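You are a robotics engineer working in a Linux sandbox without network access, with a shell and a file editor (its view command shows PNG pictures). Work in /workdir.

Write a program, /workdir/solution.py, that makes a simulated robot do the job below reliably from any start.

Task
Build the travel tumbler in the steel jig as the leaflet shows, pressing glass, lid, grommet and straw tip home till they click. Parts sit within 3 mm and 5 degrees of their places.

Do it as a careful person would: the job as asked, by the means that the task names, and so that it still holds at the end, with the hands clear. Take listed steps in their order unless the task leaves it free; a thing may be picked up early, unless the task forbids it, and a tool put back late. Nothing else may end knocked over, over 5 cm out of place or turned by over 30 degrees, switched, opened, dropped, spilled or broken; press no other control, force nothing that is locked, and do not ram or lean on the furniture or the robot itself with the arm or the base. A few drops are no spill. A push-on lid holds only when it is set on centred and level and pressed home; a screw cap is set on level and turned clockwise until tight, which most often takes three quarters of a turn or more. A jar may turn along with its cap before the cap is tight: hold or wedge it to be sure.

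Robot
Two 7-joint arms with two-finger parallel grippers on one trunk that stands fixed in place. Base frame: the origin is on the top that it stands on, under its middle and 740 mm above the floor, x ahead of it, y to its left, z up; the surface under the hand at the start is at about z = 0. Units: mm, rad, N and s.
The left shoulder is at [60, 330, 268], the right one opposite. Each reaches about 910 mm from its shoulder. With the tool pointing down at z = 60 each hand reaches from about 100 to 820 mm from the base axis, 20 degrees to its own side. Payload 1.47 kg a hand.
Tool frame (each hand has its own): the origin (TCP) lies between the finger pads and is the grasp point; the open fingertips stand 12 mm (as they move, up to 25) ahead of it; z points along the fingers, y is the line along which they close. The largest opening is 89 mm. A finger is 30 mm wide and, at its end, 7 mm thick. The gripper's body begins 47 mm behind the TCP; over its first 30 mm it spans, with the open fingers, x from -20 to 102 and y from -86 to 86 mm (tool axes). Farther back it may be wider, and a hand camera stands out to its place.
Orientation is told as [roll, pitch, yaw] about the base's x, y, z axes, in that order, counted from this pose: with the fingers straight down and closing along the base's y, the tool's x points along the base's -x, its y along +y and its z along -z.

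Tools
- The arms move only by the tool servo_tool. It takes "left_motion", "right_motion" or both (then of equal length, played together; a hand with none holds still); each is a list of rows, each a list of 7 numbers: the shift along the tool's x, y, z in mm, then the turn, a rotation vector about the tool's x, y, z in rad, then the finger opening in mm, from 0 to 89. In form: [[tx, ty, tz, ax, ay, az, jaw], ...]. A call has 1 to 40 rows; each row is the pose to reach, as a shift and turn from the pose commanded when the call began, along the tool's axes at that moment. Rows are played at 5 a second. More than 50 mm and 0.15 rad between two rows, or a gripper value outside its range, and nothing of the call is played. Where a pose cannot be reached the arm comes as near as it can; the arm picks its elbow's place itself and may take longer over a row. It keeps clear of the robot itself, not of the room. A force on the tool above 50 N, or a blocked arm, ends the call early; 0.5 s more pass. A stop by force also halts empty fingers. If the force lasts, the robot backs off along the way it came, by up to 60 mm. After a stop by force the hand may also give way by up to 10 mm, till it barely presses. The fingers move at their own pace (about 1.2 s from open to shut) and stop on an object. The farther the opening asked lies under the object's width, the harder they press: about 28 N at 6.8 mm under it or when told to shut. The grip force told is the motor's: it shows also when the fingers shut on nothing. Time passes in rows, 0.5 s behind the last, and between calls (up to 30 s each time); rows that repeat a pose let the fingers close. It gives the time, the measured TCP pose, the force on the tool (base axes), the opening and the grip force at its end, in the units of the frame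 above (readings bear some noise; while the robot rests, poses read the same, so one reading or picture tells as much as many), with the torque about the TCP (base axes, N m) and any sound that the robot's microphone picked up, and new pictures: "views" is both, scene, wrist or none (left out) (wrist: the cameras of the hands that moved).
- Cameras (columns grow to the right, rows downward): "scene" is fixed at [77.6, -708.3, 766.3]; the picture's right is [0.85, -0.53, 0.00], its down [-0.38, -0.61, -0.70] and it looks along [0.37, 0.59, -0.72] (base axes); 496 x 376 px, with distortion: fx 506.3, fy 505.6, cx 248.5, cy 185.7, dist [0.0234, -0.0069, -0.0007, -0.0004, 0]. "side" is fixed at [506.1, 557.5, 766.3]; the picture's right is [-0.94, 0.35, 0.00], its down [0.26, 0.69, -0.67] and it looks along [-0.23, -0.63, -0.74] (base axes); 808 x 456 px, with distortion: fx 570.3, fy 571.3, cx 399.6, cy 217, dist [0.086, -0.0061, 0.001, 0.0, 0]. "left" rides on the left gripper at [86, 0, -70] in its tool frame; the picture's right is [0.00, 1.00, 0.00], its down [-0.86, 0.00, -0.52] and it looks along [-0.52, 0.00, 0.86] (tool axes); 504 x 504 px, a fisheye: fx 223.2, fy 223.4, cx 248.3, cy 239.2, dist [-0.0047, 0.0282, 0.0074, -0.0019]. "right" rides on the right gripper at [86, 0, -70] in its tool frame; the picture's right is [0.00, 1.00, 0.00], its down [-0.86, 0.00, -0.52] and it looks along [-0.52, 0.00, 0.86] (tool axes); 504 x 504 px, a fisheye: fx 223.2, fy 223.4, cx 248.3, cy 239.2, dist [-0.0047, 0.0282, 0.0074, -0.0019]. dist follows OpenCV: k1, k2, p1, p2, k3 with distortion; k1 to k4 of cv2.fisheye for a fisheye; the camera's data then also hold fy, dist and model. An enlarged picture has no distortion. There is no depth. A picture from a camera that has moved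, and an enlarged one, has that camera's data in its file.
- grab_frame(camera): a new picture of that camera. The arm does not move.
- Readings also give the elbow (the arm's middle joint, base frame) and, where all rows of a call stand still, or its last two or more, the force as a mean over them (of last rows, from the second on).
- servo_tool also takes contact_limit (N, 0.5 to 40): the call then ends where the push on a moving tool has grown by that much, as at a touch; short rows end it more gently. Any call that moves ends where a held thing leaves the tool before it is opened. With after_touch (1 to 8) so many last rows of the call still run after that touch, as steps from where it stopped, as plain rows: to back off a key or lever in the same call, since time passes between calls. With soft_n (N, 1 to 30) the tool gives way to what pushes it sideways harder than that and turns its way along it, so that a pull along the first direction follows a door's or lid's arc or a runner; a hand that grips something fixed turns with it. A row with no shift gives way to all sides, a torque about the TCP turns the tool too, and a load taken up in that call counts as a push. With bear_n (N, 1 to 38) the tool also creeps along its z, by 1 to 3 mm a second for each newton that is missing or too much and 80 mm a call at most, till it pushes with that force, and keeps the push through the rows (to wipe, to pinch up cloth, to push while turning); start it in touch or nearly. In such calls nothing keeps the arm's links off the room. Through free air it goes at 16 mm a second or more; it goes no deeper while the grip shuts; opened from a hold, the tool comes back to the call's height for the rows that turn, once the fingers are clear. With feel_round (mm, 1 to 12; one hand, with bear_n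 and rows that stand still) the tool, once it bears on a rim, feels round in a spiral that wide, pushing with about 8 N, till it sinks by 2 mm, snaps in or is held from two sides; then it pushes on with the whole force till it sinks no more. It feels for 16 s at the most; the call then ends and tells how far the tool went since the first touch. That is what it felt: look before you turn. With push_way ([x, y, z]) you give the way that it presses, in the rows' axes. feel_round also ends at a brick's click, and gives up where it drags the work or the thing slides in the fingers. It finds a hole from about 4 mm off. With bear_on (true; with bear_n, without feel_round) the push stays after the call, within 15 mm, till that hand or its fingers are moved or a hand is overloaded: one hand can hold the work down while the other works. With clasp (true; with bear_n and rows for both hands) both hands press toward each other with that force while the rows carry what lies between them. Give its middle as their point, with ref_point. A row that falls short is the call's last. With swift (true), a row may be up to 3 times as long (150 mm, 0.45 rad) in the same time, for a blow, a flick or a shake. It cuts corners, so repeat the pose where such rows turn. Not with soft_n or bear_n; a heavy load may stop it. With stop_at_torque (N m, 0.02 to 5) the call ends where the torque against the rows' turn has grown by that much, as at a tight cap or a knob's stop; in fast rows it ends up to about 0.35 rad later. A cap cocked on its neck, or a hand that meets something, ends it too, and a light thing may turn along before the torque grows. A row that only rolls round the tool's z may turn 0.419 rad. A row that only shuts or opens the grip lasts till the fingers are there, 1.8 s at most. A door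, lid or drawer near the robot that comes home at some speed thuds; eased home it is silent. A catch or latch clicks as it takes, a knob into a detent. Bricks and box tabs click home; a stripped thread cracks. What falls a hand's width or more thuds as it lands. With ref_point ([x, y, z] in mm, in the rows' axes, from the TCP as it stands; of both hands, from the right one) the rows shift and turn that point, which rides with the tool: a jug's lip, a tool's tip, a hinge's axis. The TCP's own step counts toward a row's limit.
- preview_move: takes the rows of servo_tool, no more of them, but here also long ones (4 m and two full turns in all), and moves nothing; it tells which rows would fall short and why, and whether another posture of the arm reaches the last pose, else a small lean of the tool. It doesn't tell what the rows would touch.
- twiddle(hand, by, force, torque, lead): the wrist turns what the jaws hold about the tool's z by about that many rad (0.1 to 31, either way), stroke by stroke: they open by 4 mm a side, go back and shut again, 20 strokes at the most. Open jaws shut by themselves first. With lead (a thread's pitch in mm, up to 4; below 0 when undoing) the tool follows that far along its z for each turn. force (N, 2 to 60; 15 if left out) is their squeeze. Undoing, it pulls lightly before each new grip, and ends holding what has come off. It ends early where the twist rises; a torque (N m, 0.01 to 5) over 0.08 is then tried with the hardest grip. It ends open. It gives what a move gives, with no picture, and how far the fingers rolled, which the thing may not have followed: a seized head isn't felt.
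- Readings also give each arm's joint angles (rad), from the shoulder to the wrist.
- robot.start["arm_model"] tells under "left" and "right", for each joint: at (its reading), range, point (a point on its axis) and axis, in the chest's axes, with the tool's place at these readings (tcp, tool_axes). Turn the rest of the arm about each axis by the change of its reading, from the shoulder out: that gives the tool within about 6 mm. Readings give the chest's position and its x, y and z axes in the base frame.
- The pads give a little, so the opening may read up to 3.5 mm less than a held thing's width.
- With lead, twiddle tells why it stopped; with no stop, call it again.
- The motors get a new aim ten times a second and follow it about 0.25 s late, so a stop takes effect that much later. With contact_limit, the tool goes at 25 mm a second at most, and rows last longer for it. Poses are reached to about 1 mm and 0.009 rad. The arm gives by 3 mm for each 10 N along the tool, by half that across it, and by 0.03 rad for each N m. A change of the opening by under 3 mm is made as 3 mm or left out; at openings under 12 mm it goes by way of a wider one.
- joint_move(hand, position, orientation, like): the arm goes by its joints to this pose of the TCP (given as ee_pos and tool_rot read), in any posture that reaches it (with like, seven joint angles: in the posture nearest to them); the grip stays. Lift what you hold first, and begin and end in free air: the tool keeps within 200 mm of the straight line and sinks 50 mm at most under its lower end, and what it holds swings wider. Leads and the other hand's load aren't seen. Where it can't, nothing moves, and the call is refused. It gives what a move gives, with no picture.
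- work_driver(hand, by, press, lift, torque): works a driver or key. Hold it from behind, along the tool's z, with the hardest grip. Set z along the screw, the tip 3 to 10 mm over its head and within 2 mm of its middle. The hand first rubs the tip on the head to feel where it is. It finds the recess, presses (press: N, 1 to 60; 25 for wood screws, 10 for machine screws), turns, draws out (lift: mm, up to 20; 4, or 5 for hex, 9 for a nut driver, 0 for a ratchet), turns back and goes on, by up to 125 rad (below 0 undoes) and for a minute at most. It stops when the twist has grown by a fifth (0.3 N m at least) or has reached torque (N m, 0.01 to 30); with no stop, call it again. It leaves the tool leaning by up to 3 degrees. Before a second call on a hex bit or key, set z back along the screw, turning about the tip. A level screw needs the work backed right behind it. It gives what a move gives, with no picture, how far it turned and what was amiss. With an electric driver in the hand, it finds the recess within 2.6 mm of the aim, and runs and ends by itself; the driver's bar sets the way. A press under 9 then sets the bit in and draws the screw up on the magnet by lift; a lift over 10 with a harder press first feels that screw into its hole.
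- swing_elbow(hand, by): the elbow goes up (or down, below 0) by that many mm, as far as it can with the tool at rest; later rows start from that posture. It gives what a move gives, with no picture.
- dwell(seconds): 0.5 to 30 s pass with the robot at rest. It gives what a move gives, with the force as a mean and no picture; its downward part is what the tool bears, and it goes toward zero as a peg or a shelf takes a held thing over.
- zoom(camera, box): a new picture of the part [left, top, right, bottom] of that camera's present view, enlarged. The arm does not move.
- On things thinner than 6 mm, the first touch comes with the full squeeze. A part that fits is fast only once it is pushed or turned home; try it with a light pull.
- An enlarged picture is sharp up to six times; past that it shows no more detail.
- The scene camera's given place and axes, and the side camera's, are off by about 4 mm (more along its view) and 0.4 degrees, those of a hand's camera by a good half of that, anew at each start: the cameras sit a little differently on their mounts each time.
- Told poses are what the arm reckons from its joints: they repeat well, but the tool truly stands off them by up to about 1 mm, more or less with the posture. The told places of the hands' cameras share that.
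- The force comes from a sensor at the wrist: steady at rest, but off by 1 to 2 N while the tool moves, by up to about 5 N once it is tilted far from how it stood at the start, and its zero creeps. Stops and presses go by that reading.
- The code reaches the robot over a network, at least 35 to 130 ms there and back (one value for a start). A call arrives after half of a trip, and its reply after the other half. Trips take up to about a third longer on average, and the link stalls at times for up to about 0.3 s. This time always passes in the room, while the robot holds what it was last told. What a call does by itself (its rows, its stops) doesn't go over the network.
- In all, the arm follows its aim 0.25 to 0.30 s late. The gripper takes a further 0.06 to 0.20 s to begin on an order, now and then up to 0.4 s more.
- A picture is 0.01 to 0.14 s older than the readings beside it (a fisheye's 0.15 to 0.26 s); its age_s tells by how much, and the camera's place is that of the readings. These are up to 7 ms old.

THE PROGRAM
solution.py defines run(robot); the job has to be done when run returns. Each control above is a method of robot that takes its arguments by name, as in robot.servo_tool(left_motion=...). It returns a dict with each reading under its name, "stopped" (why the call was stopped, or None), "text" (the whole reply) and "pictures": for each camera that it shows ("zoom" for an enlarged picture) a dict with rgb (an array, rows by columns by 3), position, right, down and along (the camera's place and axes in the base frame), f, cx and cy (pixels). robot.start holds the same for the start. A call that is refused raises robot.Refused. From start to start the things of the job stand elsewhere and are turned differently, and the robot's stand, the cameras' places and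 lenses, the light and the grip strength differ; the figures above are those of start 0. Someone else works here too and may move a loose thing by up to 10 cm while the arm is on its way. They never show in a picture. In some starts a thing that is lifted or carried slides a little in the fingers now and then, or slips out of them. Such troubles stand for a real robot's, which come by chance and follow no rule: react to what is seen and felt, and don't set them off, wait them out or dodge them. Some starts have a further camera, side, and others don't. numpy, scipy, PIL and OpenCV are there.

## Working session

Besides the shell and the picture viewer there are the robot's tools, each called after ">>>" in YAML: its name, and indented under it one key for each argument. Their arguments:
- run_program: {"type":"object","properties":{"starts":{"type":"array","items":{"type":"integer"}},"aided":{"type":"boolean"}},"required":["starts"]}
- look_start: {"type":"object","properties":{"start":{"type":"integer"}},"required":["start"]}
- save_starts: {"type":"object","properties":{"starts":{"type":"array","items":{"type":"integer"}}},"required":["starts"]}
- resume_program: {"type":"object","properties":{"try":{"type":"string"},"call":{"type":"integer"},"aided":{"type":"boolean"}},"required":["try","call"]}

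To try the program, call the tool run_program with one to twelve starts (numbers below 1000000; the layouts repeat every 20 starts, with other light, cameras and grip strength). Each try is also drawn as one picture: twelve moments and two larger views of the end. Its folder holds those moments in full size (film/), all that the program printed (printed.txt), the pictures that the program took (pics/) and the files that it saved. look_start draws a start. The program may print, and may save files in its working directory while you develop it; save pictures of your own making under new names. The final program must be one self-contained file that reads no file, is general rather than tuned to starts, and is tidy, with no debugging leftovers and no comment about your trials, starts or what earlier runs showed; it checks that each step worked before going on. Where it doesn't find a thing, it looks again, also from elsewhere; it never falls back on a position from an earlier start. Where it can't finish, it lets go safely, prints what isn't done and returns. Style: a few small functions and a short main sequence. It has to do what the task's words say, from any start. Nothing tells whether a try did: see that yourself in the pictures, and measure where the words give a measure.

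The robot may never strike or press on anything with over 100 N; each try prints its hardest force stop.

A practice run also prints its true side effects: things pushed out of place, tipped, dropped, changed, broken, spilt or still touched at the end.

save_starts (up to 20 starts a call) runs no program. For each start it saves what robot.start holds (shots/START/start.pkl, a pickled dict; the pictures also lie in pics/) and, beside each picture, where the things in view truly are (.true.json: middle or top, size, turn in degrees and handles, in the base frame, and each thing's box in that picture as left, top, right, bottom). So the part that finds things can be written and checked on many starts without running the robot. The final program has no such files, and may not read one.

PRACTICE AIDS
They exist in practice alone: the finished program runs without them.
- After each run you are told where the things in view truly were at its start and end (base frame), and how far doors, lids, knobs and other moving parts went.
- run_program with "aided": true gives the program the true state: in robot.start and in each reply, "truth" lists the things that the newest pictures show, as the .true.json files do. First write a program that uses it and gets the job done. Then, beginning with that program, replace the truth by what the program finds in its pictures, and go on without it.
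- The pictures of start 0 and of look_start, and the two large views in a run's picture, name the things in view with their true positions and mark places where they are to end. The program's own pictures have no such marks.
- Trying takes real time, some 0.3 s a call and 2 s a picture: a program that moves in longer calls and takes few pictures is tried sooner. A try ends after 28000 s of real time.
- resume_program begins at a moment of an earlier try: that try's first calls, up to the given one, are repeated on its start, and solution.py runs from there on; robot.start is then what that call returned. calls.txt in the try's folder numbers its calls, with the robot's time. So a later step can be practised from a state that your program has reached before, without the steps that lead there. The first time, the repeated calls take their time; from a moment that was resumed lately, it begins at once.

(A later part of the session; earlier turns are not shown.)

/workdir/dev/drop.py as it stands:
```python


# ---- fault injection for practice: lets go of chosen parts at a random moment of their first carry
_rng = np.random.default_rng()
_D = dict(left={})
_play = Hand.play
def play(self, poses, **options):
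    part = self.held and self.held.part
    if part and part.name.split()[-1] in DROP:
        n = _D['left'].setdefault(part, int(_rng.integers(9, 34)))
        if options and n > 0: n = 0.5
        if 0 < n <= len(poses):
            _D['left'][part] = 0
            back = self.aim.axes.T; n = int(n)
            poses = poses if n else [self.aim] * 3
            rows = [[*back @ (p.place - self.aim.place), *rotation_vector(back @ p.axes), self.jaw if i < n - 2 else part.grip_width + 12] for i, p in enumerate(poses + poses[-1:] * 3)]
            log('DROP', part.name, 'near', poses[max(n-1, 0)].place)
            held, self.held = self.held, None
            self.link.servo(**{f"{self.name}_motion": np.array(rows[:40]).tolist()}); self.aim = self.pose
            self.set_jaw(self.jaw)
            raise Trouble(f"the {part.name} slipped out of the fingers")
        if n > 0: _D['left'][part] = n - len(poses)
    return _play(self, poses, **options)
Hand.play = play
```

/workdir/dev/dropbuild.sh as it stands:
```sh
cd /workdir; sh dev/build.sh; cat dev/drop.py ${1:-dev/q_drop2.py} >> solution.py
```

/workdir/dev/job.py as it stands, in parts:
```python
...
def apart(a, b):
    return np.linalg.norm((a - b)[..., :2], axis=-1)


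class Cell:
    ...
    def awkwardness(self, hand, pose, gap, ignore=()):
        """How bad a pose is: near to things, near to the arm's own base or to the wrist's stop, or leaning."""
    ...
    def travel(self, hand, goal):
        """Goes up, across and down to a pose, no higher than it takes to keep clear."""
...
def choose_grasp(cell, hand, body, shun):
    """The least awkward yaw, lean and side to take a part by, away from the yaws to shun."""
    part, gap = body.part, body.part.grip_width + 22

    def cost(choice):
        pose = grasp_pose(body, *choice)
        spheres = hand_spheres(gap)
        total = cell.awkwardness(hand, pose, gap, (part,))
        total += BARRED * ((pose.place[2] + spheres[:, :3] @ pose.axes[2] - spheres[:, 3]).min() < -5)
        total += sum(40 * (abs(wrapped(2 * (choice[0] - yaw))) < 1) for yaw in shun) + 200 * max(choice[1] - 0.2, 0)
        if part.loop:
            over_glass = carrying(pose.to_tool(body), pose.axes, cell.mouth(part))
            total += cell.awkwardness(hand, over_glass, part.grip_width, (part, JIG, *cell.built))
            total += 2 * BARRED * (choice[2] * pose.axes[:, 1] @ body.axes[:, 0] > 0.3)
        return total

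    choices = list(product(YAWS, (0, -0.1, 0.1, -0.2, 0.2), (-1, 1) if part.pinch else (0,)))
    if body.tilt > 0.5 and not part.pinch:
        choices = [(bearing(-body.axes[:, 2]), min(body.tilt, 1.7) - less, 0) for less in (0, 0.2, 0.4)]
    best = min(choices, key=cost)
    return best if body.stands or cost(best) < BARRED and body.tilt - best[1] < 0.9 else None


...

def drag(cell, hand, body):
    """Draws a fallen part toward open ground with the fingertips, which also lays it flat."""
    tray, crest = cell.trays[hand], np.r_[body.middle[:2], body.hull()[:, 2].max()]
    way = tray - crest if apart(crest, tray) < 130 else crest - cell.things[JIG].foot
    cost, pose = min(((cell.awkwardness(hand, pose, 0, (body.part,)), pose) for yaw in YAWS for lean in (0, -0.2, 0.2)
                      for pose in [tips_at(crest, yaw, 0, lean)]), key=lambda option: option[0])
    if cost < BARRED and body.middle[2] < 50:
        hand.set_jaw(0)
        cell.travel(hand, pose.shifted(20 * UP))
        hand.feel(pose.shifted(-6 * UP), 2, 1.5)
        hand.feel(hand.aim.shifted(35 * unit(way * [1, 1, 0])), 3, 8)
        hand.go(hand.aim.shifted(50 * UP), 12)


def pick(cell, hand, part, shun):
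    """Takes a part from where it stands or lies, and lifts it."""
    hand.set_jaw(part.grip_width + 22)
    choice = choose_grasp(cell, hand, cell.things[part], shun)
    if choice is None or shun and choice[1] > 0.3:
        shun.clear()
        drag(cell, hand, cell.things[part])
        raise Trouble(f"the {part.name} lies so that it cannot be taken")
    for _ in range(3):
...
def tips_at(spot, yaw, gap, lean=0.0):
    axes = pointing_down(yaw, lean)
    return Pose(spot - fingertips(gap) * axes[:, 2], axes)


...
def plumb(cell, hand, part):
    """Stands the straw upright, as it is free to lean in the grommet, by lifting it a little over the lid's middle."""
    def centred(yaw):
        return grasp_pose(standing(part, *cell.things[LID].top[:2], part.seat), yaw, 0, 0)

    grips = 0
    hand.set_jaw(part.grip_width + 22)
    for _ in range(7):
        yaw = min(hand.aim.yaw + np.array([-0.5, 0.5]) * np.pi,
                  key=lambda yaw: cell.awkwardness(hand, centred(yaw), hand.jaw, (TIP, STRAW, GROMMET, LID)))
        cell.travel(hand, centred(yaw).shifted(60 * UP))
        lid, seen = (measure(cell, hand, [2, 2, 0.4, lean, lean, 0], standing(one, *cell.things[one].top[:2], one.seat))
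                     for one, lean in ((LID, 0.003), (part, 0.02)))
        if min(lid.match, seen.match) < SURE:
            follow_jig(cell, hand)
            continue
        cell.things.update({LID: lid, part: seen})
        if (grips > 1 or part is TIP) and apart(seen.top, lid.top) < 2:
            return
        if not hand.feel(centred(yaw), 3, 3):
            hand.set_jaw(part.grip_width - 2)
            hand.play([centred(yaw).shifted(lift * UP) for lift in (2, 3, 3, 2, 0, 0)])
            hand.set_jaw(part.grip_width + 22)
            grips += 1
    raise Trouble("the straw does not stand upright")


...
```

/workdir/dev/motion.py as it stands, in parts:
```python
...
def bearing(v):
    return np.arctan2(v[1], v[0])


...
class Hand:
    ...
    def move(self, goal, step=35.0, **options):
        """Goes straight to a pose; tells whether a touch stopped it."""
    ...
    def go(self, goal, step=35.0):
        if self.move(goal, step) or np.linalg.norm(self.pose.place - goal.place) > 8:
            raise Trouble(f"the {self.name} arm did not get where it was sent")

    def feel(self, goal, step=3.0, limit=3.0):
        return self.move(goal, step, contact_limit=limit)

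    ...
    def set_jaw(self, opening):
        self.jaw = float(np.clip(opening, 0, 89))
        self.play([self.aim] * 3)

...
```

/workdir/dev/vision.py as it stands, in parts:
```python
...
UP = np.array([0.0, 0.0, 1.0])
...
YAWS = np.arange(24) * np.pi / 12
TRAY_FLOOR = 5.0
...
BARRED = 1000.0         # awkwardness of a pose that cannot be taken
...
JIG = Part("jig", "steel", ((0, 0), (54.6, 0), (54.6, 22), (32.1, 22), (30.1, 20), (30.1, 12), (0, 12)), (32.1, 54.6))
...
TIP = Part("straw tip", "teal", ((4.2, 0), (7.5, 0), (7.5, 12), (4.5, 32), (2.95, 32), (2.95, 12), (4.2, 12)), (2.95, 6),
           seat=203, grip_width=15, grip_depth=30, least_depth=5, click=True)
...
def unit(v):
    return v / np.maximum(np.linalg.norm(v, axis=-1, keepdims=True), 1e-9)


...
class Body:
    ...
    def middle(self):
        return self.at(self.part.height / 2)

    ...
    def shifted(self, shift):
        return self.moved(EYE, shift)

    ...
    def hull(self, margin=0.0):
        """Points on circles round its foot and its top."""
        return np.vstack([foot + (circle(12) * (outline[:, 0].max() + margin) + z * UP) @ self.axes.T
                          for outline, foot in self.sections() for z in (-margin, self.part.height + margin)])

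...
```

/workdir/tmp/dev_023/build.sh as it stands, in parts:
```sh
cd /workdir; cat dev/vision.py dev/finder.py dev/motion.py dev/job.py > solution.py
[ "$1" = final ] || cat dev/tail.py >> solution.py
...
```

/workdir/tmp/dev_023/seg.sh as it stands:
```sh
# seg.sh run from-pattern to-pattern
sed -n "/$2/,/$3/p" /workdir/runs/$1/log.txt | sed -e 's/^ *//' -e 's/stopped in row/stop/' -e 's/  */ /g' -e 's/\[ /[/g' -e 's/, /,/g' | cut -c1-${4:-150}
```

```bash
cd /workdir && grep -v '^ *\. ' runs/033_start126/log.txt | sed -e 's/^ *//' -e 's/  */ /g' | cut -c1-190; grep -c 'pop' runs/033_start126/log.txt
```

```text
TRUTH tip [293.0, 6.0, 220.0] t0 y94.0 straw [293.0, 3.0, 118.0] t2 y96.0 lid [294.0, 4.0, 151.0] t0 y94.0 grommet [294.0, 4.0, 164.0] t0 y104.0
LEANED [4, 0, 0]
TRUTH tip [298.0, 5.0, 219.0] t4 y87.0 straw [290.0, 3.0, 118.0] t5 y90.0 lid [294.0, 4.0, 151.0] t0 y94.0 grommet [294.0, 4.0, 164.0] t0 y104.0
> plumb right straw tip call 10
fit lid m0.82 mid [294.1 4.2 150.3] moved [-0.9 0.2 -0.2] tilt [0.1 0. ] ERR [ 0.1 0.2 -0.7] T 0 94.0 #13 0.2s
fit straw tip m0.89 mid [298.5 5. 218.9] moved [ 3.5 1. -0.1] tilt [ 4.2 -0.4] ERR [ 0.5 -0. -0.1] T 4 87.0 #14 0.1s
fit lid m0.87 mid [294.5 4.2 150.6] moved [0.4 0. 0.1] tilt [-0. 0.1] ERR [ 0.5 0.2 -0.4] T 0 94.0 #21 0.2s
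fit straw tip m0.93 mid [298.6 3.7 219.3] moved [-1. -1.1 0.3] tilt [ 3.8 -0.7] ERR [ 0.6 -0.3 0.3] T 4 87.0 #22 0.1s
fit lid m0.79 mid [294.2 4.5 150.4] moved [-0.3 0.3 -0.1] tilt [ 0.1 -0. ] ERR [ 0.2 0.5 -0.6] T 0 94.0 #29 0.2s
fit straw tip m0.91 mid [294. 4.3 219.3] moved [-5.7 0.7 0.3] tilt [ 0.5 -1.1] ERR [ 0. 0.3 -0.7] T 1 87.0 #30 0.1s
AFTER
TRUTH tip [294.0, 4.0, 220.0] t1 y87.0 straw [293.0, 4.0, 118.0] t1 y89.0 lid [294.0, 4.0, 151.0] t0 y94.0 grommet [294.0, 4.0, 164.0] t0 y104.0
LEANED [-2.5, -2.5, 0]
TRUTH tip [292.0, 1.0, 219.0] t4 y84.0 straw [295.0, 7.0, 118.0] t4 y87.0 lid [294.0, 4.0, 151.0] t0 y94.0 grommet [294.0, 4.0, 164.0] t0 y104.0
> plumb right straw tip call 40
fit lid m0.79 mid [294.2 3.9 150.3] moved [ 0. -0.6 -0.2] tilt [0.1 0. ] ERR [ 0.2 -0.1 -0.7] T 0 94.0 #43 0.2s
fit straw tip m0.91 mid [292.2 0.4 219.2] moved [-1.9 -3.6 0.2] tilt [-1.6 -3.7] ERR [ 0.2 -0.6 0.2] T 4 84.0 #44 0.1s
fit lid m0.86 mid [294.4 4.2 150.5] moved [ 0.1 0.3 -0. ] tilt [-0.1 0. ] ERR [ 0.4 0.2 -0.5] T 0 94.0 #51 0.2s
fit straw tip m0.91 mid [293.7 3.8 219.2] moved [1.9 4.4 0.2] tilt [-1.2 -0.1] ERR [ 0.7 -0.2 -0.8] T 1 81.0 #52 0.1s
AFTER
TRUTH tip [293.0, 4.0, 220.0] t1 y81.0 straw [295.0, 4.0, 118.0] t1 y84.0 lid [294.0, 4.0, 151.0] t0 y94.0 grommet [294.0, 4.0, 164.0] t0 y104.0
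LEANED [0, 3, 0]
TRUTH tip [294.0, 7.0, 219.0] t2 y85.0 straw [293.0, 2.0, 118.0] t3 y88.0 lid [293.0, 4.0, 151.0] t0 y94.0 grommet [293.0, 4.0, 164.0] t0 y104.0
> plumb right straw tip call 62
fit lid m0.80 mid [294.2 4.4 150.6] moved [-0.2 0.2 0.1] tilt [0.1 0. ] ERR [ 1.2 0.4 -0.4] T 0 94.0 #65 0.2s
fit straw tip m0.90 mid [294.8 7. 219.1] moved [1.5 3.2 0.1] tilt [0.8 2. ] ERR [ 0.8 -0. 0.1] T 2 85.0 #66 0.1s
fit lid m0.87 mid [294.4 4.1 150.5] moved [ 0.3 -0.3 0. ] tilt [-0. 0.1] ERR [ 1.4 0.1 -0.5] T 0 94.0 #73 0.2s
fit straw tip m0.96 mid [294.6 3.8 219.4] moved [-0.4 -3.8 0.4] tilt [0.4 0.4] ERR [ 0.6 -0.2 -0.6] T 0 84.0 #74 0.1s
AFTER
TRUTH tip [294.0, 4.0, 220.0] t0 y84.0 straw [293.0, 3.0, 118.0] t1 y87.0 lid [293.0, 4.0, 151.0] t0 y94.0 grommet [293.0, 4.0, 164.0] t0 y104.0
LEANED [-3, 2, 0]
TRUTH tip [291.0, 7.0, 219.0] t3 y89.0 straw [295.0, 3.0, 118.0] t3 y91.0 lid [293.0, 4.0, 151.0] t0 y94.0 grommet [293.0, 4.0, 164.0] t0 y105.0
> plumb right straw tip call 84
fit lid m0.81 mid [294. 4.8 150.5] moved [-0.4 0.7 0. ] tilt [0.1 0. ] ERR [ 1. 0.8 -0.5] T 0 94.0 #87 0.2s
fit straw tip m0.89 mid [291.5 6.8 219.2] moved [-3.2 3. 0.2] tilt [-2. 1.9] ERR [ 0.5 -0.2 0.2] T 3 89.0 #88 0.1s
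fit lid m0.84 mid [294.6 4.1 150.3] moved [ 0.5 -0.7 -0.2] tilt [-0. 0.1] ERR [ 1.6 0.1 -0.7] T 0 94.0 #95 0.2s
fit straw tip m0.91 mid [292.2 5.5 219.3] moved [ 1.2 -1.9 0.3] tilt [-1.9 0.9] ERR [ 1.2 -0.5 0.3] T 2 90.0 #96 0.1s
fit lid m0.80 mid [294.4 4.4 150.4] moved [-0.2 0.3 -0.1] tilt [0.1 0. ] ERR [ 1.4 0.4 -0.6] T 0 94.0 #103 0.2s
fit straw tip m0.91 mid [293.8 4.9 219.1] moved [ 2.1 -0.9 0.1] tilt [0.5 0.5] ERR [ 0.8 -0.1 -0.9] T 1 90.0 #104 0.1s
AFTER
TRUTH tip [293.0, 5.0, 220.0] t1 y90.0 straw [293.0, 3.0, 118.0] t1 y93.0 lid [293.0, 4.0, 151.0] t0 y94.0 grommet [293.0, 4.0, 164.0] t0 y105.0
0
```

```bash
cd /workdir && python - <<'EOF'
def sub(path, old, new, n=1):
    s = open(path).read(); assert s.count(old) == n, (path, old, s.count(old)); open(path, 'w').write(s.replace(old, new))
sub('dev/job.py', '    grips = 0\n', '')
sub('dev/job.py', '            grips += 1\n', '')
sub('dev/job.py', 'if (grips > 1 or part is TIP) and apart(seen.top, lid.top) < 2:', 'if apart(seen.top, lid.top) < 1.8:')
sub('dev/drop.py', '_rng.integers(9, 34)', '_rng.integers(9, 27)')
EOF
echo "DROP = {'ring', 'tip'}" > dev/q_drop3.py; sh dev/dropbuild.sh dev/q_drop3.py
```

```text
(no output)
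```

>>> run_program:
  starts: [61,62,63,64,65,66,67,68]
  aided: true

```text
start 61: the program ran to its end; ended at 845 s after 502 calls; force stops 0; side effects: none; picture: runs/034_start61/film.png
truly, at the start (base frame, mm): steel jig middle [200.0, 73.0, 11.0], turned 96.0 degrees; silicone boot middle [232.0, 242.0, 19.0], turned 91.0 degrees; cork band middle [342.0, 244.0, 26.0], turned 91.0 degrees; carry ring middle [230.0, 335.0, 11.0], turned 151.0 degrees; long steel straw middle [349.0, -251.0, 103.0], turned 91.0 degrees; slim tumbler glass middle [340.0, 338.0, 70.0], turned 91.0 degrees; tumbler lid middle [348.0, -159.0, 19.0], turned 91.0 degrees; straw grommet middle [238.0, -160.0, 15.0], turned 91.0 degrees; straw tip middle [239.0, -252.0, 21.0], turned 91.0 degrees; red lid tray middle [294.0, -207.0, 15.0], turned -89.0 degrees; tumbler leaflet middle [563.0, 52.0, 133.0], turned -91.0 degrees; tea towel middle [440.0, -499.0, 23.0], its own corners [[573.0, -412.0, 22.0], [556.0, -496.0, 1.0], [343.0, -536.0, 1.0], [464.0, -472.0, 45.0]], 24% lying open; red body tray middle [286.0, 290.0, 7.0], turned -89.0 degrees
truly, at the end (base frame, mm): steel jig middle [200.0, 73.0, 11.0], turned 96.0 degrees; silicone boot middle [201.0, 74.0, 26.0], turned 119.0 degrees; cork band middle [200.0, 74.0, 95.0], turned 89.0 degrees; carry ring middle [201.0, 63.0, 122.0], turned -89.0 degrees; long steel straw middle [202.0, 74.0, 118.0], turned 99.0 degrees; slim tumbler glass middle [201.0, 74.0, 81.0], turned 97.0 degrees; tumbler lid middle [201.0, 74.0, 151.0], turned 90.0 degrees; straw grommet middle [201.0, 74.0, 164.0], turned 88.0 degrees; straw tip middle [92.0, 40.0, 7.0], turned -168.0 degrees; tea towel middle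 [440.0, -499.0, 23.0], its own corners [[573.0, -412.0, 22.0], [556.0, -496.0, 1.0], [343.0, -536.0, 1.0], [464.0, -472.0, 45.0]], 24% lying open; red body tray middle [286.0, 290.0, 7.0], turned -89.0 degrees; red lid tray middle [294.0, -207.0, 15.0], turned -89.0 degrees
Trying again: the carry ring slipped out of the fingers
Trying again: the carry ring slipped out of the fingers
Trying again: the straw tip slipped out of the fingers
Trying again: the straw tip is not where it was
Trying again: the straw tip lies so that it cannot be taken
Trying again: the straw tip lies so that it cannot be taken
Trying again: the straw tip lies so that it cannot be taken
Trying again: the straw tip lies so that it cannot be taken
Trying again: the straw tip lies so that it cannot be taken
Trying again: the straw tip lies so that it cannot be taken
Stopped: the straw tip could not be put in its place. Not done: straw tip.

start 62: the program ran to its end; ended at 948 s after 501 calls; force stops 0; side effects: none; picture: runs/034_start62/film.png
truly, at the start (base frame, mm): steel jig middle [278.0, 48.0, 11.0], turned -41.0 degrees; silicone boot middle [286.0, 234.0, 19.0], turned 100.0 degrees; cork band middle [394.0, 252.0, 26.0], turned 100.0 degrees; carry ring middle [270.0, 325.0, 11.0], turned 160.0 degrees; long steel straw middle [391.0, -249.0, 103.0], turned 88.0 degrees; slim tumbler glass middle [379.0, 345.0, 70.0], turned 100.0 degrees; tumbler lid middle [393.0, -157.0, 19.0], turned 88.0 degrees; straw grommet middle [283.0, -154.0, 15.0], turned 88.0 degrees; straw tip middle [281.0, -246.0, 21.0], turned 88.0 degrees; tumbler leaflet middle [591.0, 15.0, 133.0], turned -85.0 degrees; red lid tray middle [337.0, -202.0, 15.0], turned -92.0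 degrees; red body tray middle [332.0, 289.0, 7.0], turned -80.0 degrees; tea towel middle [490.0, -499.0, 23.0], its own corners [[623.0, -412.0, 22.0], [606.0, -496.0, 1.0], [393.0, -536.0, 1.0], [514.0, -472.0, 45.0]], 24% lying open
truly, at the end (base frame, mm): steel jig middle [278.0, 48.0, 11.0], turned -41.0 degrees; silicone boot middle [279.0, 49.0, 26.0], turned 100.0 degrees; cork band middle [279.0, 48.0, 95.0], turned 99.0 degrees; carry ring middle [278.0, 37.0, 122.0], turned -91.0 degrees; long steel straw middle [278.0, 48.0, 118.0], turned 88.0 degrees; slim tumbler glass middle [279.0, 49.0, 81.0], turned 99.0 degrees; tumbler lid middle [279.0, 49.0, 151.0], turned 87.0 degrees; straw grommet middle [279.0, 49.0, 164.0], turned 87.0 degrees; straw tip middle [278.0, 48.0, 219.0], turned -92.0 degrees; tea towel middle [490.0, -499.0, 23.0], its own corners [[623.0, -412.0, 22.0], [606.0, -496.0, 1.0], [393.0, -536.0, 1.0], [514.0, -472.0, 45.0]], 24% lying open; red body tray middle [332.0, 289.0, 7.0], turned -80.0 degrees; red lid tray middle [337.0, -202.0, 15.0], turned -92.0 degrees
Trying again: the carry ring slipped out of the fingers
Trying again: the carry ring slipped out of the fingers
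Trying again: the straw tip slipped out of the fingers
Trying again: the fingers met something beside the straw tip
Trying again: the fingers met something beside the straw tip
Trying again: the fingers met something beside the straw tip
Trying again: the fingers met something beside the straw tip
Trying again: the fingers met something beside the straw tip
The tumbler is built.

start 63: the program ran to its end; ended at 663 s after 345 calls; force stops 0; side effects: none; picture: runs/034_start63/film.png
truly, at the start (base frame, mm): steel jig middle [226.0, 146.0, 11.0], turned 136.0 degrees; silicone boot middle [232.0, 347.0, 19.0], turned 93.0 degrees; cork band middle [342.0, 352.0, 26.0], turned 93.0 degrees; carry ring middle [228.0, 439.0, 11.0], turned 153.0 degrees; long steel straw middle [357.0, -187.0, 103.0], turned 91.0 degrees; slim tumbler glass middle [338.0, 446.0, 70.0], turned 93.0 degrees; tumbler lid middle [356.0, -95.0, 19.0], turned 91.0 degrees; straw grommet middle [246.0, -96.0, 15.0], turned 91.0 degrees; straw tip middle [247.0, -188.0, 21.0], turned 91.0 degrees; tumbler leaflet middle [548.0, 171.0, 133.0], turned -95.0 degrees; red lid tray middle [301.0, -143.0, 15.0], turned -89.0 degrees; red body tray middle [285.0, 396.0, 7.0], turned -87.0 degrees; tea towel middle [440.0, -399.0, 23.0], its own corners [[573.0, -312.0, 22.0], [556.0, -396.0, 1.0], [343.0, -436.0, 1.0], [463.0, -372.0, 45.0]], 24% lying open
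truly, at the end (base frame, mm): steel jig middle [226.0, 146.0, 11.0], turned 136.0 degrees; silicone boot middle [227.0, 146.0, 26.0], turned 59.0 degrees; cork band middle [227.0, 146.0, 95.0], turned 93.0 degrees; carry ring middle [227.0, 135.0, 122.0], turned -88.0 degrees; long steel straw middle [226.0, 147.0, 118.0], turned 96.0 degrees; slim tumbler glass middle [227.0, 146.0, 81.0], turned 93.0 degrees; tumbler lid middle [227.0, 146.0, 151.0], turned 91.0 degrees; straw grommet middle [227.0, 146.0, 164.0], turned 90.0 degrees; straw tip middle [227.0, 146.0, 219.0], turned 57.0 degrees; tea towel middle [440.0, -399.0, 23.0], its own corners [[573.0, -312.0, 22.0], [556.0, -396.0, 1.0], [343.0, -436.0, 1.0], [463.0, -372.0, 45.0]], 24% lying open; red body tray middle [285.0, 396.0, 7.0], turned -87.0 degrees; tumbler leaflet middle [548.0, 171.0, 133.0], turned -95.0 degrees
Trying again: the carry ring slipped out of the fingers
Trying again: the straw tip slipped out of the fingers
Trying again: the straw tip is not where it was
The tumbler is built.

start 64: the program ran to its end; ended at 751 s after 404 calls; force stops 0; side effects: none; picture: runs/034_start64/film.png
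truly, at the start (base frame, mm): steel jig middle [286.0, -123.0, 11.0], turned -170.0 degrees; silicone boot middle [288.0, 133.0, 19.0], turned 84.0 degrees; cork band middle [397.0, 122.0, 26.0], turned 84.0 degrees; carry ring middle [297.0, 225.0, 11.0], turned 144.0 degrees; long steel straw middle [406.0, -378.0, 103.0], turned 91.0 degrees; slim tumbler glass middle [407.0, 215.0, 70.0], turned 84.0 degrees; tumbler lid middle [405.0, -286.0, 19.0], turned 91.0 degrees; straw grommet middle [295.0, -288.0, 15.0], turned 91.0 degrees; straw tip middle [296.0, -380.0, 21.0], turned 91.0 degrees; tumbler leaflet middle [605.0, -32.0, 133.0], turned -88.0 degrees; tea towel middle [490.0, -599.0, 23.0], its own corners [[623.0, -512.0, 22.0], [606.0, -596.0, 1.0], [393.0, -636.0, 1.0], [513.0, -572.0, 45.0]], 24% lying open; red lid tray middle [351.0, -334.0, 15.0], turned -89.0 degrees; red body tray middle [347.0, 174.0, 7.0], turned -96.0 degrees
truly, at the end (base frame, mm): steel jig middle [286.0, -123.0, 11.0], turned -171.0 degrees; silicone boot middle [286.0, -123.0, 26.0], turned 83.0 degrees; cork band middle [287.0, -123.0, 95.0], turned 84.0 degrees; carry ring middle [287.0, -134.0, 122.0], turned -90.0 degrees; long steel straw middle [287.0, -124.0, 118.0], turned 92.0 degrees; slim tumbler glass middle [286.0, -123.0, 81.0], turned 84.0 degrees; tumbler lid middle [286.0, -123.0, 151.0], turned 91.0 degrees; straw grommet middle [286.0, -123.0, 164.0], turned 82.0 degrees; straw tip middle [286.0, -123.0, 219.0], turned -106.0 degrees; red lid tray middle [350.0, -334.0, 15.0], turned -89.0 degrees; tea towel middle [490.0, -599.0, 23.0], its own corners [[623.0, -512.0, 22.0], [606.0, -596.0, 1.0], [393.0, -636.0, 1.0], [513.0, -572.0,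 45.0]], 24% lying open; red body tray middle [347.0, 174.0, 7.0], turned -96.0 degrees
Trying again: the carry ring slipped out of the fingers
Trying again: the grommet is not where it was
Trying again: the grommet is not where it was
Trying again: the straw tip slipped out of the fingers
Trying again: the straw tip is not where it was
The tumbler is built.

start 65: the program ran to its end; ended at 978 s after 495 calls; force stops 0; side effects: none; picture: runs/034_start65/film.png
truly, at the start (base frame, mm): steel jig middle [362.0, 47.0, 11.0], turned -152.0 degrees; silicone boot middle [290.0, 215.0, 19.0], turned 85.0 degrees; cork band middle [400.0, 206.0, 26.0], turned 85.0 degrees; carry ring middle [298.0, 307.0, 11.0], turned 145.0 degrees; long steel straw middle [391.0, -257.0, 103.0], turned 87.0 degrees; slim tumbler glass middle [407.0, 300.0, 70.0], turned 85.0 degrees; tumbler lid middle [395.0, -165.0, 19.0], turned 87.0 degrees; straw grommet middle [285.0, -160.0, 15.0], turned 87.0 degrees; straw tip middle [281.0, -252.0, 21.0], turned 87.0 degrees; tumbler leaflet middle [592.0, 63.0, 133.0], turned -90.0 degrees; red lid tray middle [338.0, -210.0, 15.0], turned -93.0 degrees; red body tray middle [349.0, 257.0, 7.0], turned -95.0 degrees; tea towel middle [490.0, -499.0, 23.0], its own corners [[623.0, -412.0, 22.0], [606.0, -496.0, 1.0], [393.0, -536.0, 1.0], [514.0, -472.0, 45.0]], 24% lying open
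truly, at the end (base frame, mm): steel jig middle [362.0, 47.0, 11.0], turned -152.0 degrees; silicone boot middle [362.0, 48.0, 26.0], turned 86.0 degrees; cork band middle [363.0, 47.0, 95.0], turned 85.0 degrees; carry ring middle [364.0, 36.0, 122.0], turned -88.0 degrees; long steel straw middle [363.0, 48.0, 118.0], turned 87.0 degrees; slim tumbler glass middle [362.0, 48.0, 81.0], turned 86.0 degrees; tumbler lid middle [362.0, 48.0, 151.0], turned 87.0 degrees; straw grommet middle [362.0, 48.0, 164.0], turned 90.0 degrees; straw tip middle [387.0, -196.0, 12.0], turned -138.0 degrees; tea towel middle [490.0, -499.0, 23.0], its own corners [[623.0, -412.0, 22.0], [606.0, -496.0, 1.0], [393.0, -536.0, 1.0], [514.0, -472.0, 45.0]], 24% lying open; red body tray middle [349.0, 257.0, 7.0], turned -95.0 degrees; red lid tray middle [338.0, -210.0, 15.0], turned -93.0 degrees
Trying again: the carry ring slipped out of the fingers
Trying again: the carry ring is not where it was
Trying again: the fingers met something beside the carry ring
Trying again: the straw tip slipped out of the fingers
Trying again: the straw tip is not where it was
Trying again: the fingers met something beside the straw tip
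Trying again: the straw tip lies so that it cannot be taken
Trying again: the straw tip and its place do not show clearly
Trying again: the fingers met something beside the straw tip
Trying again: the straw tip lies so that it cannot be taken
Trying again: the fingers met something beside the straw tip
Stopped: the straw tip could not be put in its place. Not done: straw tip.

start 66: the program ran to its end; ended at 786 s after 403 calls; force stops 0; side effects: none; picture: runs/034_start66/film.png
truly, at the start (base frame, mm): steel jig middle [293.0, 4.0, 11.0], turned -14.0 degrees; silicone boot middle [278.0, 231.0, 19.0], turned 91.0 degrees; cork band middle [388.0, 233.0, 26.0], turned 91.0 degrees; carry ring middle [277.0, 324.0, 11.0], turned 151.0 degrees; long steel straw middle [398.0, -266.0, 103.0], turned 94.0 degrees; slim tumbler glass middle [387.0, 327.0, 70.0], turned 91.0 degrees; tumbler lid middle [392.0, -174.0, 19.0], turned 94.0 degrees; straw grommet middle [282.0, -181.0, 15.0], turned 94.0 degrees; straw tip middle [288.0, -273.0, 21.0], turned 94.0 degrees; red lid tray middle [340.0, -224.0, 15.0], turned -86.0 degrees; tumbler leaflet middle [587.0, -4.0, 133.0], turned -92.0 degrees; red body tray middle [332.0, 279.0, 7.0], turned -89.0 degrees
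truly, at the end (base frame, mm): steel jig middle [293.0, 4.0, 11.0], turned -14.0 degrees; silicone boot middle [293.0, 4.0, 26.0], turned 92.0 degrees; cork band middle [293.0, 5.0, 95.0], turned 91.0 degrees; carry ring middle [293.0, -6.0, 122.0], turned -87.0 degrees; long steel straw middle [292.0, 4.0, 118.0], turned 94.0 degrees; slim tumbler glass middle [293.0, 4.0, 81.0], turned 95.0 degrees; tumbler lid middle [293.0, 4.0, 151.0], turned 94.0 degrees; straw grommet middle [293.0, 4.0, 164.0], turned 107.0 degrees; straw tip middle [356.0, -99.0, 7.0], turned 100.0 degrees; tea towel middle [490.0, -499.0, 23.0], its own corners [[623.0, -412.0, 22.0], [606.0, -496.0, 1.0], [393.0, -536.0, 1.0], [514.0, -472.0, 45.0]], 24% lying open; red body tray middle [332.0, 279.0, 7.0], turned -89.0 degrees; red lid tray middle [340.0, -224.0, 15.0], turned -86.0 degrees
Trying again: the carry ring slipped out of the fingers
Trying again: the straw tip slipped out of the fingers
Trying again: the straw tip is not where it was
Trying again: the fingers met something beside the straw tip
Trying again: the straw tip lies so that it cannot be taken
Trying again: the fingers met something beside the straw tip
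Trying again: the straw tip lies so that it cannot be taken
Trying again: the fingers met something beside the straw tip
Trying again: the straw tip lies so that it cannot be taken
Stopped: the straw tip could not be put in its place. Not done: straw tip.

start 67: the program ran to its end; ended at 673 s after 344 calls; force stops 0; side effects: none; picture: runs/034_start67/film.png
truly, at the start (base frame, mm): steel jig middle [243.0, 47.0, 11.0], turned -21.0 degrees; silicone boot middle [232.0, 219.0, 19.0], turned 84.0 degrees; cork band middle [341.0, 207.0, 26.0], turned 84.0 degrees; carry ring middle [242.0, 311.0, 11.0], turned 144.0 degrees; long steel straw middle [347.0, -241.0, 103.0], turned 90.0 degrees; slim tumbler glass middle [351.0, 300.0, 70.0], turned 84.0 degrees; tumbler lid middle [348.0, -149.0, 19.0], turned 90.0 degrees; straw grommet middle [238.0, -148.0, 15.0], turned 90.0 degrees; straw tip middle [237.0, -240.0, 21.0], turned 90.0 degrees; tumbler leaflet middle [550.0, 54.0, 133.0], turned -89.0 degrees; red lid tray middle [293.0, -195.0, 15.0], turned -90.0 degrees; tea towel middle [440.0, -499.0, 23.0], its own corners [[573.0, -412.0, 22.0], [556.0, -496.0, 1.0], [343.0, -536.0, 1.0], [464.0, -472.0, 45.0]], 24% lying open; red body tray middle [291.0, 259.0, 7.0], turned -96.0 degrees
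truly, at the end (base frame, mm): steel jig middle [243.0, 47.0, 11.0], turned -21.0 degrees; silicone boot middle [244.0, 48.0, 26.0], turned 79.0 degrees; cork band middle [244.0, 47.0, 95.0], turned 83.0 degrees; carry ring middle [244.0, 37.0, 122.0], turned -90.0 degrees; long steel straw middle [244.0, 47.0, 118.0], turned 89.0 degrees; slim tumbler glass middle [244.0, 48.0, 81.0], turned 84.0 degrees; tumbler lid middle [244.0, 48.0, 151.0], turned 90.0 degrees; straw grommet middle [244.0, 48.0, 164.0], turned 91.0 degrees; straw tip middle [243.0, 47.0, 219.0], turned 87.0 degrees; tea towel middle [440.0, -499.0, 23.0], its own corners [[573.0, -412.0, 22.0], [556.0, -496.0, 1.0], [343.0, -536.0, 1.0], [464.0, -472.0, 45.0]], 24% lying open; red body tray middle [291.0, 259.0, 7.0], turned -96.0 degrees; red lid tray middle [293.0, -195.0, 15.0], turned -90.0 degrees
Trying again: the carry ring slipped out of the fingers
Trying again: the carry ring is not where it was
Trying again: the straw tip slipped out of the fingers
The tumbler is built.

start 68: the program ran to its end; ended at 943 s after 474 calls; force stops 0; side effects: none; picture: runs/034_start68/film.png
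truly, at the start (base frame, mm): steel jig middle [310.0, -114.0, 11.0], turned -161.0 degrees; silicone boot middle [272.0, 130.0, 19.0], turned 80.0 degrees; cork band middle [381.0, 111.0, 26.0], turned 80.0 degrees; carry ring middle [288.0, 221.0, 11.0], turned 140.0 degrees; long steel straw middle [404.0, -357.0, 103.0], turned 99.0 degrees; slim tumbler glass middle [397.0, 204.0, 70.0], turned 80.0 degrees; tumbler lid middle [390.0, -266.0, 19.0], turned 99.0 degrees; straw grommet middle [281.0, -283.0, 15.0], turned 99.0 degrees; straw tip middle [296.0, -374.0, 21.0], turned 99.0 degrees; tea towel middle [490.0, -599.0, 23.0], its own corners [[623.0, -512.0, 22.0], [606.0, -596.0, 1.0], [393.0, -636.0, 1.0], [514.0, -572.0, 45.0]], 24% lying open; red lid tray middle [343.0, -321.0, 15.0], turned -81.0 degrees; tumbler leaflet middle [612.0, -76.0, 133.0], turned -89.0 degrees; red body tray middle [334.0, 167.0, 7.0], turned -100.0 degrees
truly, at the end (base frame, mm): steel jig middle [310.0, -114.0, 11.0], turned -161.0 degrees; silicone boot middle [310.0, -114.0, 26.0], turned 82.0 degrees; cork band middle [311.0, -115.0, 95.0], turned 79.0 degrees; carry ring middle [311.0, -125.0, 122.0], turned -89.0 degrees; long steel straw middle [310.0, -115.0, 118.0], turned 104.0 degrees; slim tumbler glass middle [310.0, -114.0, 81.0], turned 80.0 degrees; tumbler lid middle [310.0, -114.0, 151.0], turned 90.0 degrees; straw grommet middle [310.0, -114.0, 164.0], turned 87.0 degrees; straw tip middle [292.0, -282.0, 12.0], turned -18.0 degrees; tea towel middle [490.0, -599.0, 23.0], its own corners [[623.0, -512.0, 22.0], [606.0, -596.0, 1.0], [393.0, -636.0, 1.0], [514.0, -572.0, 45.0]], 24% lying open; red lid tray middle [343.0, -321.0, 15.0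], turned -81.0 degrees
Trying again: the carry ring slipped out of the fingers
Trying again: the carry ring is not where it was
Trying again: the lid is not where it was
Trying again: the straw tip slipped out of the fingers
Trying again: the straw tip is not where it was
Trying again: the straw tip and its place do not show clearly
Trying again: the fingers met something beside the straw tip
Trying again: the straw tip lies so that it cannot be taken
Trying again: the fingers met something beside the straw tip
Trying again: the straw tip lies so that it cannot be taken
Trying again: the fingers met something beside the straw tip
Stopped: the straw tip could not be put in its place. Not done: straw tip.
```

```bash
cd /workdir && for s in 66 68 65 62; do echo "== $s"; sed -n '/DROP straw/,$p' runs/034_start$s/log.txt | grep -B7 'pick Trouble the fingers met' | grep -v 'TILTED' | sed -e 's/^ *//' -e 's/  */ /g' -e 's/stopped in row/stop/' -e 's/stops so far.*//' -e 's/straw tip/tip/' | cut -c1-150 | head -8; sed -n '/DROP straw/,$p' runs/034_start$s/log.txt | grep '< choose_grasp' | tr -d '\n' | sed -e 's/ *< choose_grasp//g'; echo; done
```

```text
== 66
. r 26 t561 [364.4, -92.9, 201.4] [ 0. -23. -147.5] F [0.6, 0.2, 0.0] gap 36.7 0.1 e556 
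. r 26 t567 [364.2, -92.7, 78.1] [ 0. -22.9 -147.5] F [0.5, 0.3, -0.2] gap 36.7 0.0 e537 
fit tip m0.95 mid [356.6 -97.1 7.9] moved [ 0.4 0.6 -0.4] tilt [48.2 30.5] ERR [1.6 1.9 0.9] T 97 102.0 #297 0.1s
. r 2 t568 [379.8, -82.0, 63.0] [ 0.1 -24.4 -147.6] F [0.4, 0.4, 0.1] gap 36.7 0.1 e523 
. r 15 t571 [368.4, -89.2, 34.2] [ 0.1 -24.4 -147.6] F [0.1, 0.8, 0.2] gap 36.7 0.1 e519 stop 13 (right hand)
! pick Trouble the fingers met something beside the tip
--
. r 27 t643 [363.6, -92.7, 198.0] [ 0.1 -23.1 -148.2] F [0.5, 0.2, 0.0] gap 36.7 0.0 e555 
 (2.62,0,0) (-2.58,1.24,0) (-2.57,1.27,0) (-2.59,1.27,0) (-2.59,1.26,0) (-2.59,1.28,0) (-2.59,1.26,0)
== 68
fit tip m0.84 mid [ 292.3 -281.4 9.8] moved [ 3.9 -8. 1.5] tilt [ 4.7 -56.6] ERR [-0.7 0.6 -2.2] T 97 -16.0 #384 0.1s
. r 2 t750 [292.0, -291.1, 79.1] [ -3.1 -23.5 95.9] F [0.2, -0.1, -0.5] gap 37.1 0.0 e540 
fit tip m0.88 mid [ 292.5 -281.7 10.5] moved [ 0.2 -0.4 0.6] tilt [ 4.7 -56.6] ERR [-0.5 0.3 -1.5] T 97 -16.0 #386 0.1s
. r 2 t751 [292.3, -308.0, 66.6] [ -3.2 -22.9 95.4] F [0.4, -0.3, -0.4] gap 37.1 0.1 e546 
. r 16 t755 [292.8, -294.2, 34.4] [ -3.1 -22.8 95.4] F [0.4, -0.4, 0.9] gap 37.1 0.1 e557 stop 15 (right hand)
! pick Trouble the fingers met something beside the tip
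--
. r 26 t833 [293.1, -293.0, 202.8] [ 0. -23.2 94. ] F [0.4, -0.4, -0.4] gap 36.8 0.1 e481 
 (5.24,0,0) (1.70,1.29,0) (1.70,1.29,0) (1.64,1.26,0) (1.64,1.26,0) (1.62,1.25,0) (1.64,1.26,0)
== 65
. r 20 t710 [405.6, -189.5, 330.1] [ -0.1 -26.6 131.7] F [0.1, -0.2, -0.3] gap 36.8 0.1 e556 
. r 26 t716 [406.3, -190.1, 200.1] [ -0.1 -26.6 131.8] F [0.3, -0.1, -0.1] gap 36.8 0.1 e560 
. r 25 t722 [406.7, -190.6, 79.8] [ -0.1 -26.6 131.8] F [0.4, -0.2, 0.0] gap 36.8 0.0 e546 
fit tip m0.89 mid [ 398.8 -182. 11.5] moved [ 0.2 0.2 -0.4] tilt [ 38.8 -41.5] ERR [-1.2 0. -0.5] T 97 22.0 #373 0.1s
. r 2 t723 [417.8, -200.0, 67.0] [ 1.3 -22.6 132.6] F [0.5, -0.3, -0.2] gap 36.8 0.2 e540 
. r 15 t726 [407.8, -189.9, 33.4] [ 1.2 -22.6 132.6] F [-0.3, -0.4, 0.9] gap 36.8 0.0 e528 stop 15 (right hand)
! pick Trouble the fingers met something beside the tip
--
 (4.71,0,0) (2.30,1.30,0) (2.30,1.30,0) (2.30,1.30,0) (2.33,1.29,0) (2.25,1.30,0) (2.30,1.30,0)
== 62
. r 26 t675 [284.2, -120.2, 202.3] [ 0.2 -0.1 -119.9] F [-0.1, -0.2, 0.2] gap 36.9 0.2 e545 
. r 25 t680 [284.5, -120.5, 83.5] [ 0.2 -0.1 -119.9] F [-0.3, 0.0, 0.4] gap 36.9 0.0 e563 
fit tip m0.95 mid [ 283.9 -120.7 21. ] moved [-0.1 -0.7 0. ] tilt [0. 0.] ERR [-0.1 0.3 0. ] T 0 88.0 #369 0.1s
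fit tip m0.90 mid [ 283. -122.3 18.5] moved [-1. -2.3 2.5] tilt [-0.1 -0.2] ERR [-1. -1.3 -2.5] T 0 88.0 #369 0.1s
. r 2 t682 [283.9, -121.3, 74.8] [ 0.2 -0.1 -119.9] F [-0.1, 0.1, 0.2] gap 36.9 0.1 e564 
. r 16 t685 [284.4, -120.8, 38.6] [ 0.2 -0.1 -119.9] F [-0.1, -0.2, 1.2] gap 36.9 0.4 e564 stop 15 (right hand)
! pick Trouble the fingers met something beside the tip
--
 (4.19,0,0) (5.24,0,0) (5.76,0,0) (3.67,0,0) (3.14,0,0) (1.57,0,0)
```

```bash
cd /workdir && python - <<'EOF'
def sub(path, old, new, n=1):
    s = open(path).read(); assert s.count(old) == n, (path, old, s.count(old)); open(path, 'w').write(s.replace(old, new))
sub('dev/job.py', ' + 200 * max(choice[1] - 0.2, 0)', '')
sub('dev/job.py', '''        choices = [(bearing(-body.axes[:, 2]), min(body.tilt, 1.7) - less, 0) for less in (0, 0.2, 0.4)]
''', '''        choices = [(bearing(-body.axes[:, 2]), min(body.tilt, np.pi / 2), 0)]
''')
s = open('dev/job.py').read()
a, b = s.index('def drag('), s.index('def pick(')
s = s[:a] + '''def drag(cell, hand, body):
    """Draws a fallen part toward open ground with the fingertips, which also lays it flat."""
    crest, jig = np.r_[body.middle[:2], body.hull()[:, 2].max()], cell.things[JIG].foot
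    nearest = min(jig, *cell.trays.values(), key=lambda place: apart(place, crest))
    on_tray = nearest is not jig and body.middle[2] > body.part.radius + TRAY_FLOOR / 2
    way = unit((nearest - crest if on_tray else crest - nearest) * [1, 1, 0])
    poses = [tips_at(crest, yaw, 0, lean) for yaw in YAWS for lean in (0, -0.2, 0.2)]
    costs = [cell.awkwardness(hand, pose, 0, (body.part,)) for pose in poses]
    if min(costs) < BARRED and body.middle[2] < 50:
        pose = poses[np.argmin(costs)]
        hand.set_jaw(0)
        cell.travel(hand, pose.shifted(20 * UP))
        hand.feel(pose.shifted(-6 * UP), 2, 1.5)
        hand.feel(hand.aim.shifted(35 * way), 3, 8)
        hand.go(hand.aim.shifted(50 * UP), 12)


''' + s[b:]
open('dev/job.py', 'w').write(s)
EOF
for s in 65 68 66; do echo "== $s"; sed -n '/DROP straw/,$p' runs/034_start$s/log.txt | grep -A8 -m1 '> drag' | grep -v TILTED | sed -e 's/^ *//' -e 's/  */ /g' -e 's/stopped in row/stop/' -e 's/stops so far.*//' -e 's/straw tip/tip/' | cut -c1-130; sed -n '/DROP straw/,$p' runs/034_start$s/log.txt | grep '< examine' | sed -e 's/.*@//' | tr '\n' ' '; echo; done
```

```text
== 65
> drag right tip@[ 398.6 -182.2 12.5] t102 m0.78 call 389
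. r 3 t751 [532.4, -281.3, 331.1] [ 0.6 0. -90.2] F [0.2, -0.2, -0.2] gap 0.0 23.0 e462 
. r 6 t753 [399.0, -181.7, 330.3] [ 0.6 -0.1 -90.2] F [0.6, 0.0, -0.3] gap 0.0 22.6 e471 
. r 27 t759 [399.8, -181.9, 196.3] [ 0.5 -0.1 -90.3] F [0.4, -0.1, -0.3] gap 0.0 22.6 e444 
. r 27 t765 [400.6, -181.9, 67.2] [ 0.6 0. -90.2] F [0.5, -0.1, -0.3] gap 0.0 22.6 e426 
. r 14 t768 [399.2, -180.8, 43.9] [ 0.6 0. -90.2] F [0.1, 0.3, 0.7] gap 0.0 22.0 e422 stop 14 (right hand)
. r 13 t772 [368.6, -197.7, 43.3] [ 0.6 0. -90.2] F [0.6, -0.3, -0.4] gap 0.0 22.8 e427 
. r 6 t773 [367.4, -198.0, 93.6] [ 0.6 0. -90.3] F [0.5, 0.1, -0.3] gap 0.0 22.8 e431 
! pick Trouble the tip lies so that it cannot be taken
[ 398.6 -182.2   11.9] t101 m0.79 [ 398.6 -182.2   12.5] t102 m0.78 [ 392.1 -189.4   13.5] t102 m0.76 [ 393.  -189.1   11.2] t101 m0.80 [ 385.7 -196.2   11.6] t102 m0.80 
== 68
> drag right tip@[ 291.7 -282.5 9.5] t95 m0.90 call 402
. r 3 t780 [423.6, -409.1, 330.1] [ 0. 0.2 -90.1] F [0.5, -0.9, -0.2] gap 0.0 20.8 e468 
. r 7 t782 [291.2, -282.4, 330.3] [ 0. 0.3 -120. ] F [0.6, -0.8, -0.1] gap 0.0 21.0 e464 
. r 28 t788 [291.8, -282.5, 191.0] [ -0.1 0.3 -119.9] F [0.6, -0.7, -0.2] gap 0.0 20.4 e446 
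. r 27 t794 [291.7, -282.0, 63.3] [ -0.1 0.3 -119.9] F [0.5, -0.8, -0.3] gap 0.0 21.0 e500 
. r 15 t797 [292.4, -281.5, 44.1] [ -0.1 0.4 -119.9] F [0.3, -0.5, 0.2] gap 0.0 20.9 e518 stop 12 (right hand)
. r 13 t800 [316.7, -307.6, 44.4] [ -0.1 0.4 -119.9] F [0.5, -0.6, -0.3] gap 0.0 20.7 e522 
. r 6 t802 [316.7, -307.6, 94.0] [ 0. 0.1 -119.9] F [0.5, -0.8, -0.3] gap 0.0 20.1 e491 
! pick Trouble the tip lies so that it cannot be taken
[ 288.1 -274.3   10.4] t97 m0.88 [ 291.7 -282.5    9.5] t95 m0.90 [ 292.1 -283.    10.5] t95 m0.89 [ 292.  -282.5   10. ] t95 m0.90 [ 291.3 -282.7    9.4] t95 m0.90 
== 66
> drag right tip@[355.5 -97.3 6. ] t96 m0.80 call 312
. r 3 t592 [487.0, -158.2, 330.4] [ -0.1 0.2 -90.1] F [-0.4, -0.3, 0.0] gap 0.0 22.2 e564 
. r 6 t594 [355.0, -97.7, 330.5] [ 0. 0. -104.8] F [-0.1, -0.3, 0.0] gap 0.0 22.3 e559 
. r 28 t600 [354.8, -97.2, 192.3] [ -0.1 0. -104.8] F [-0.1, -0.3, 0.0] gap 0.0 22.0 e563 
. r 28 t606 [355.5, -96.9, 60.2] [ -0.1 0. -104.8] F [-0.1, -0.1, -0.1] gap 0.0 22.2 e560 
. r 15 t610 [356.0, -96.5, 39.0] [ -0.1 0. -104.8] F [-0.2, -0.2, 0.7] gap 0.0 22.9 e556 stop 13 (right hand)
. r 13 t613 [374.2, -126.7, 39.0] [ 0. 0. -104.8] F [-0.1, -0.2, -0.2] gap 0.0 22.5 e556 
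. r 6 t615 [374.4, -126.8, 89.2] [ 0. 0. -104.8] F [-0.2, -0.4, -0.3] gap 0.0 22.0 e563 
! pick Trouble the tip lies so that it cannot be taken
[356.2 -97.7   8.2] t94 m0.78 [355.5 -97.3   6. ] t96 m0.80 [355.7 -97.7   5.8] t96 m0.76 [355.5 -97.7   6.4] t95 m0.73 [356.3 -97.7   6.1] t96 m0.79 [356.1 -97.7   6.7] t95 m0.76 
```

```bash
cd /workdir && python - <<'EOF'
def sub(path, old, new, n=1):
    s = open(path).read(); assert s.count(old) == n, (path, old, s.count(old)); open(path, 'w').write(s.replace(old, new))
sub('dev/job.py', '        hand.feel(hand.aim.shifted(35 * way), 3, 8)\n', '        hand.move(hand.aim.shifted(30 * way), 2, bear_n=2)\n')
EOF
echo "DROP = {'tip'}" > dev/q_drop3.py; sh dev/dropbuild.sh dev/q_drop3.py
```

```text
(no output)
```

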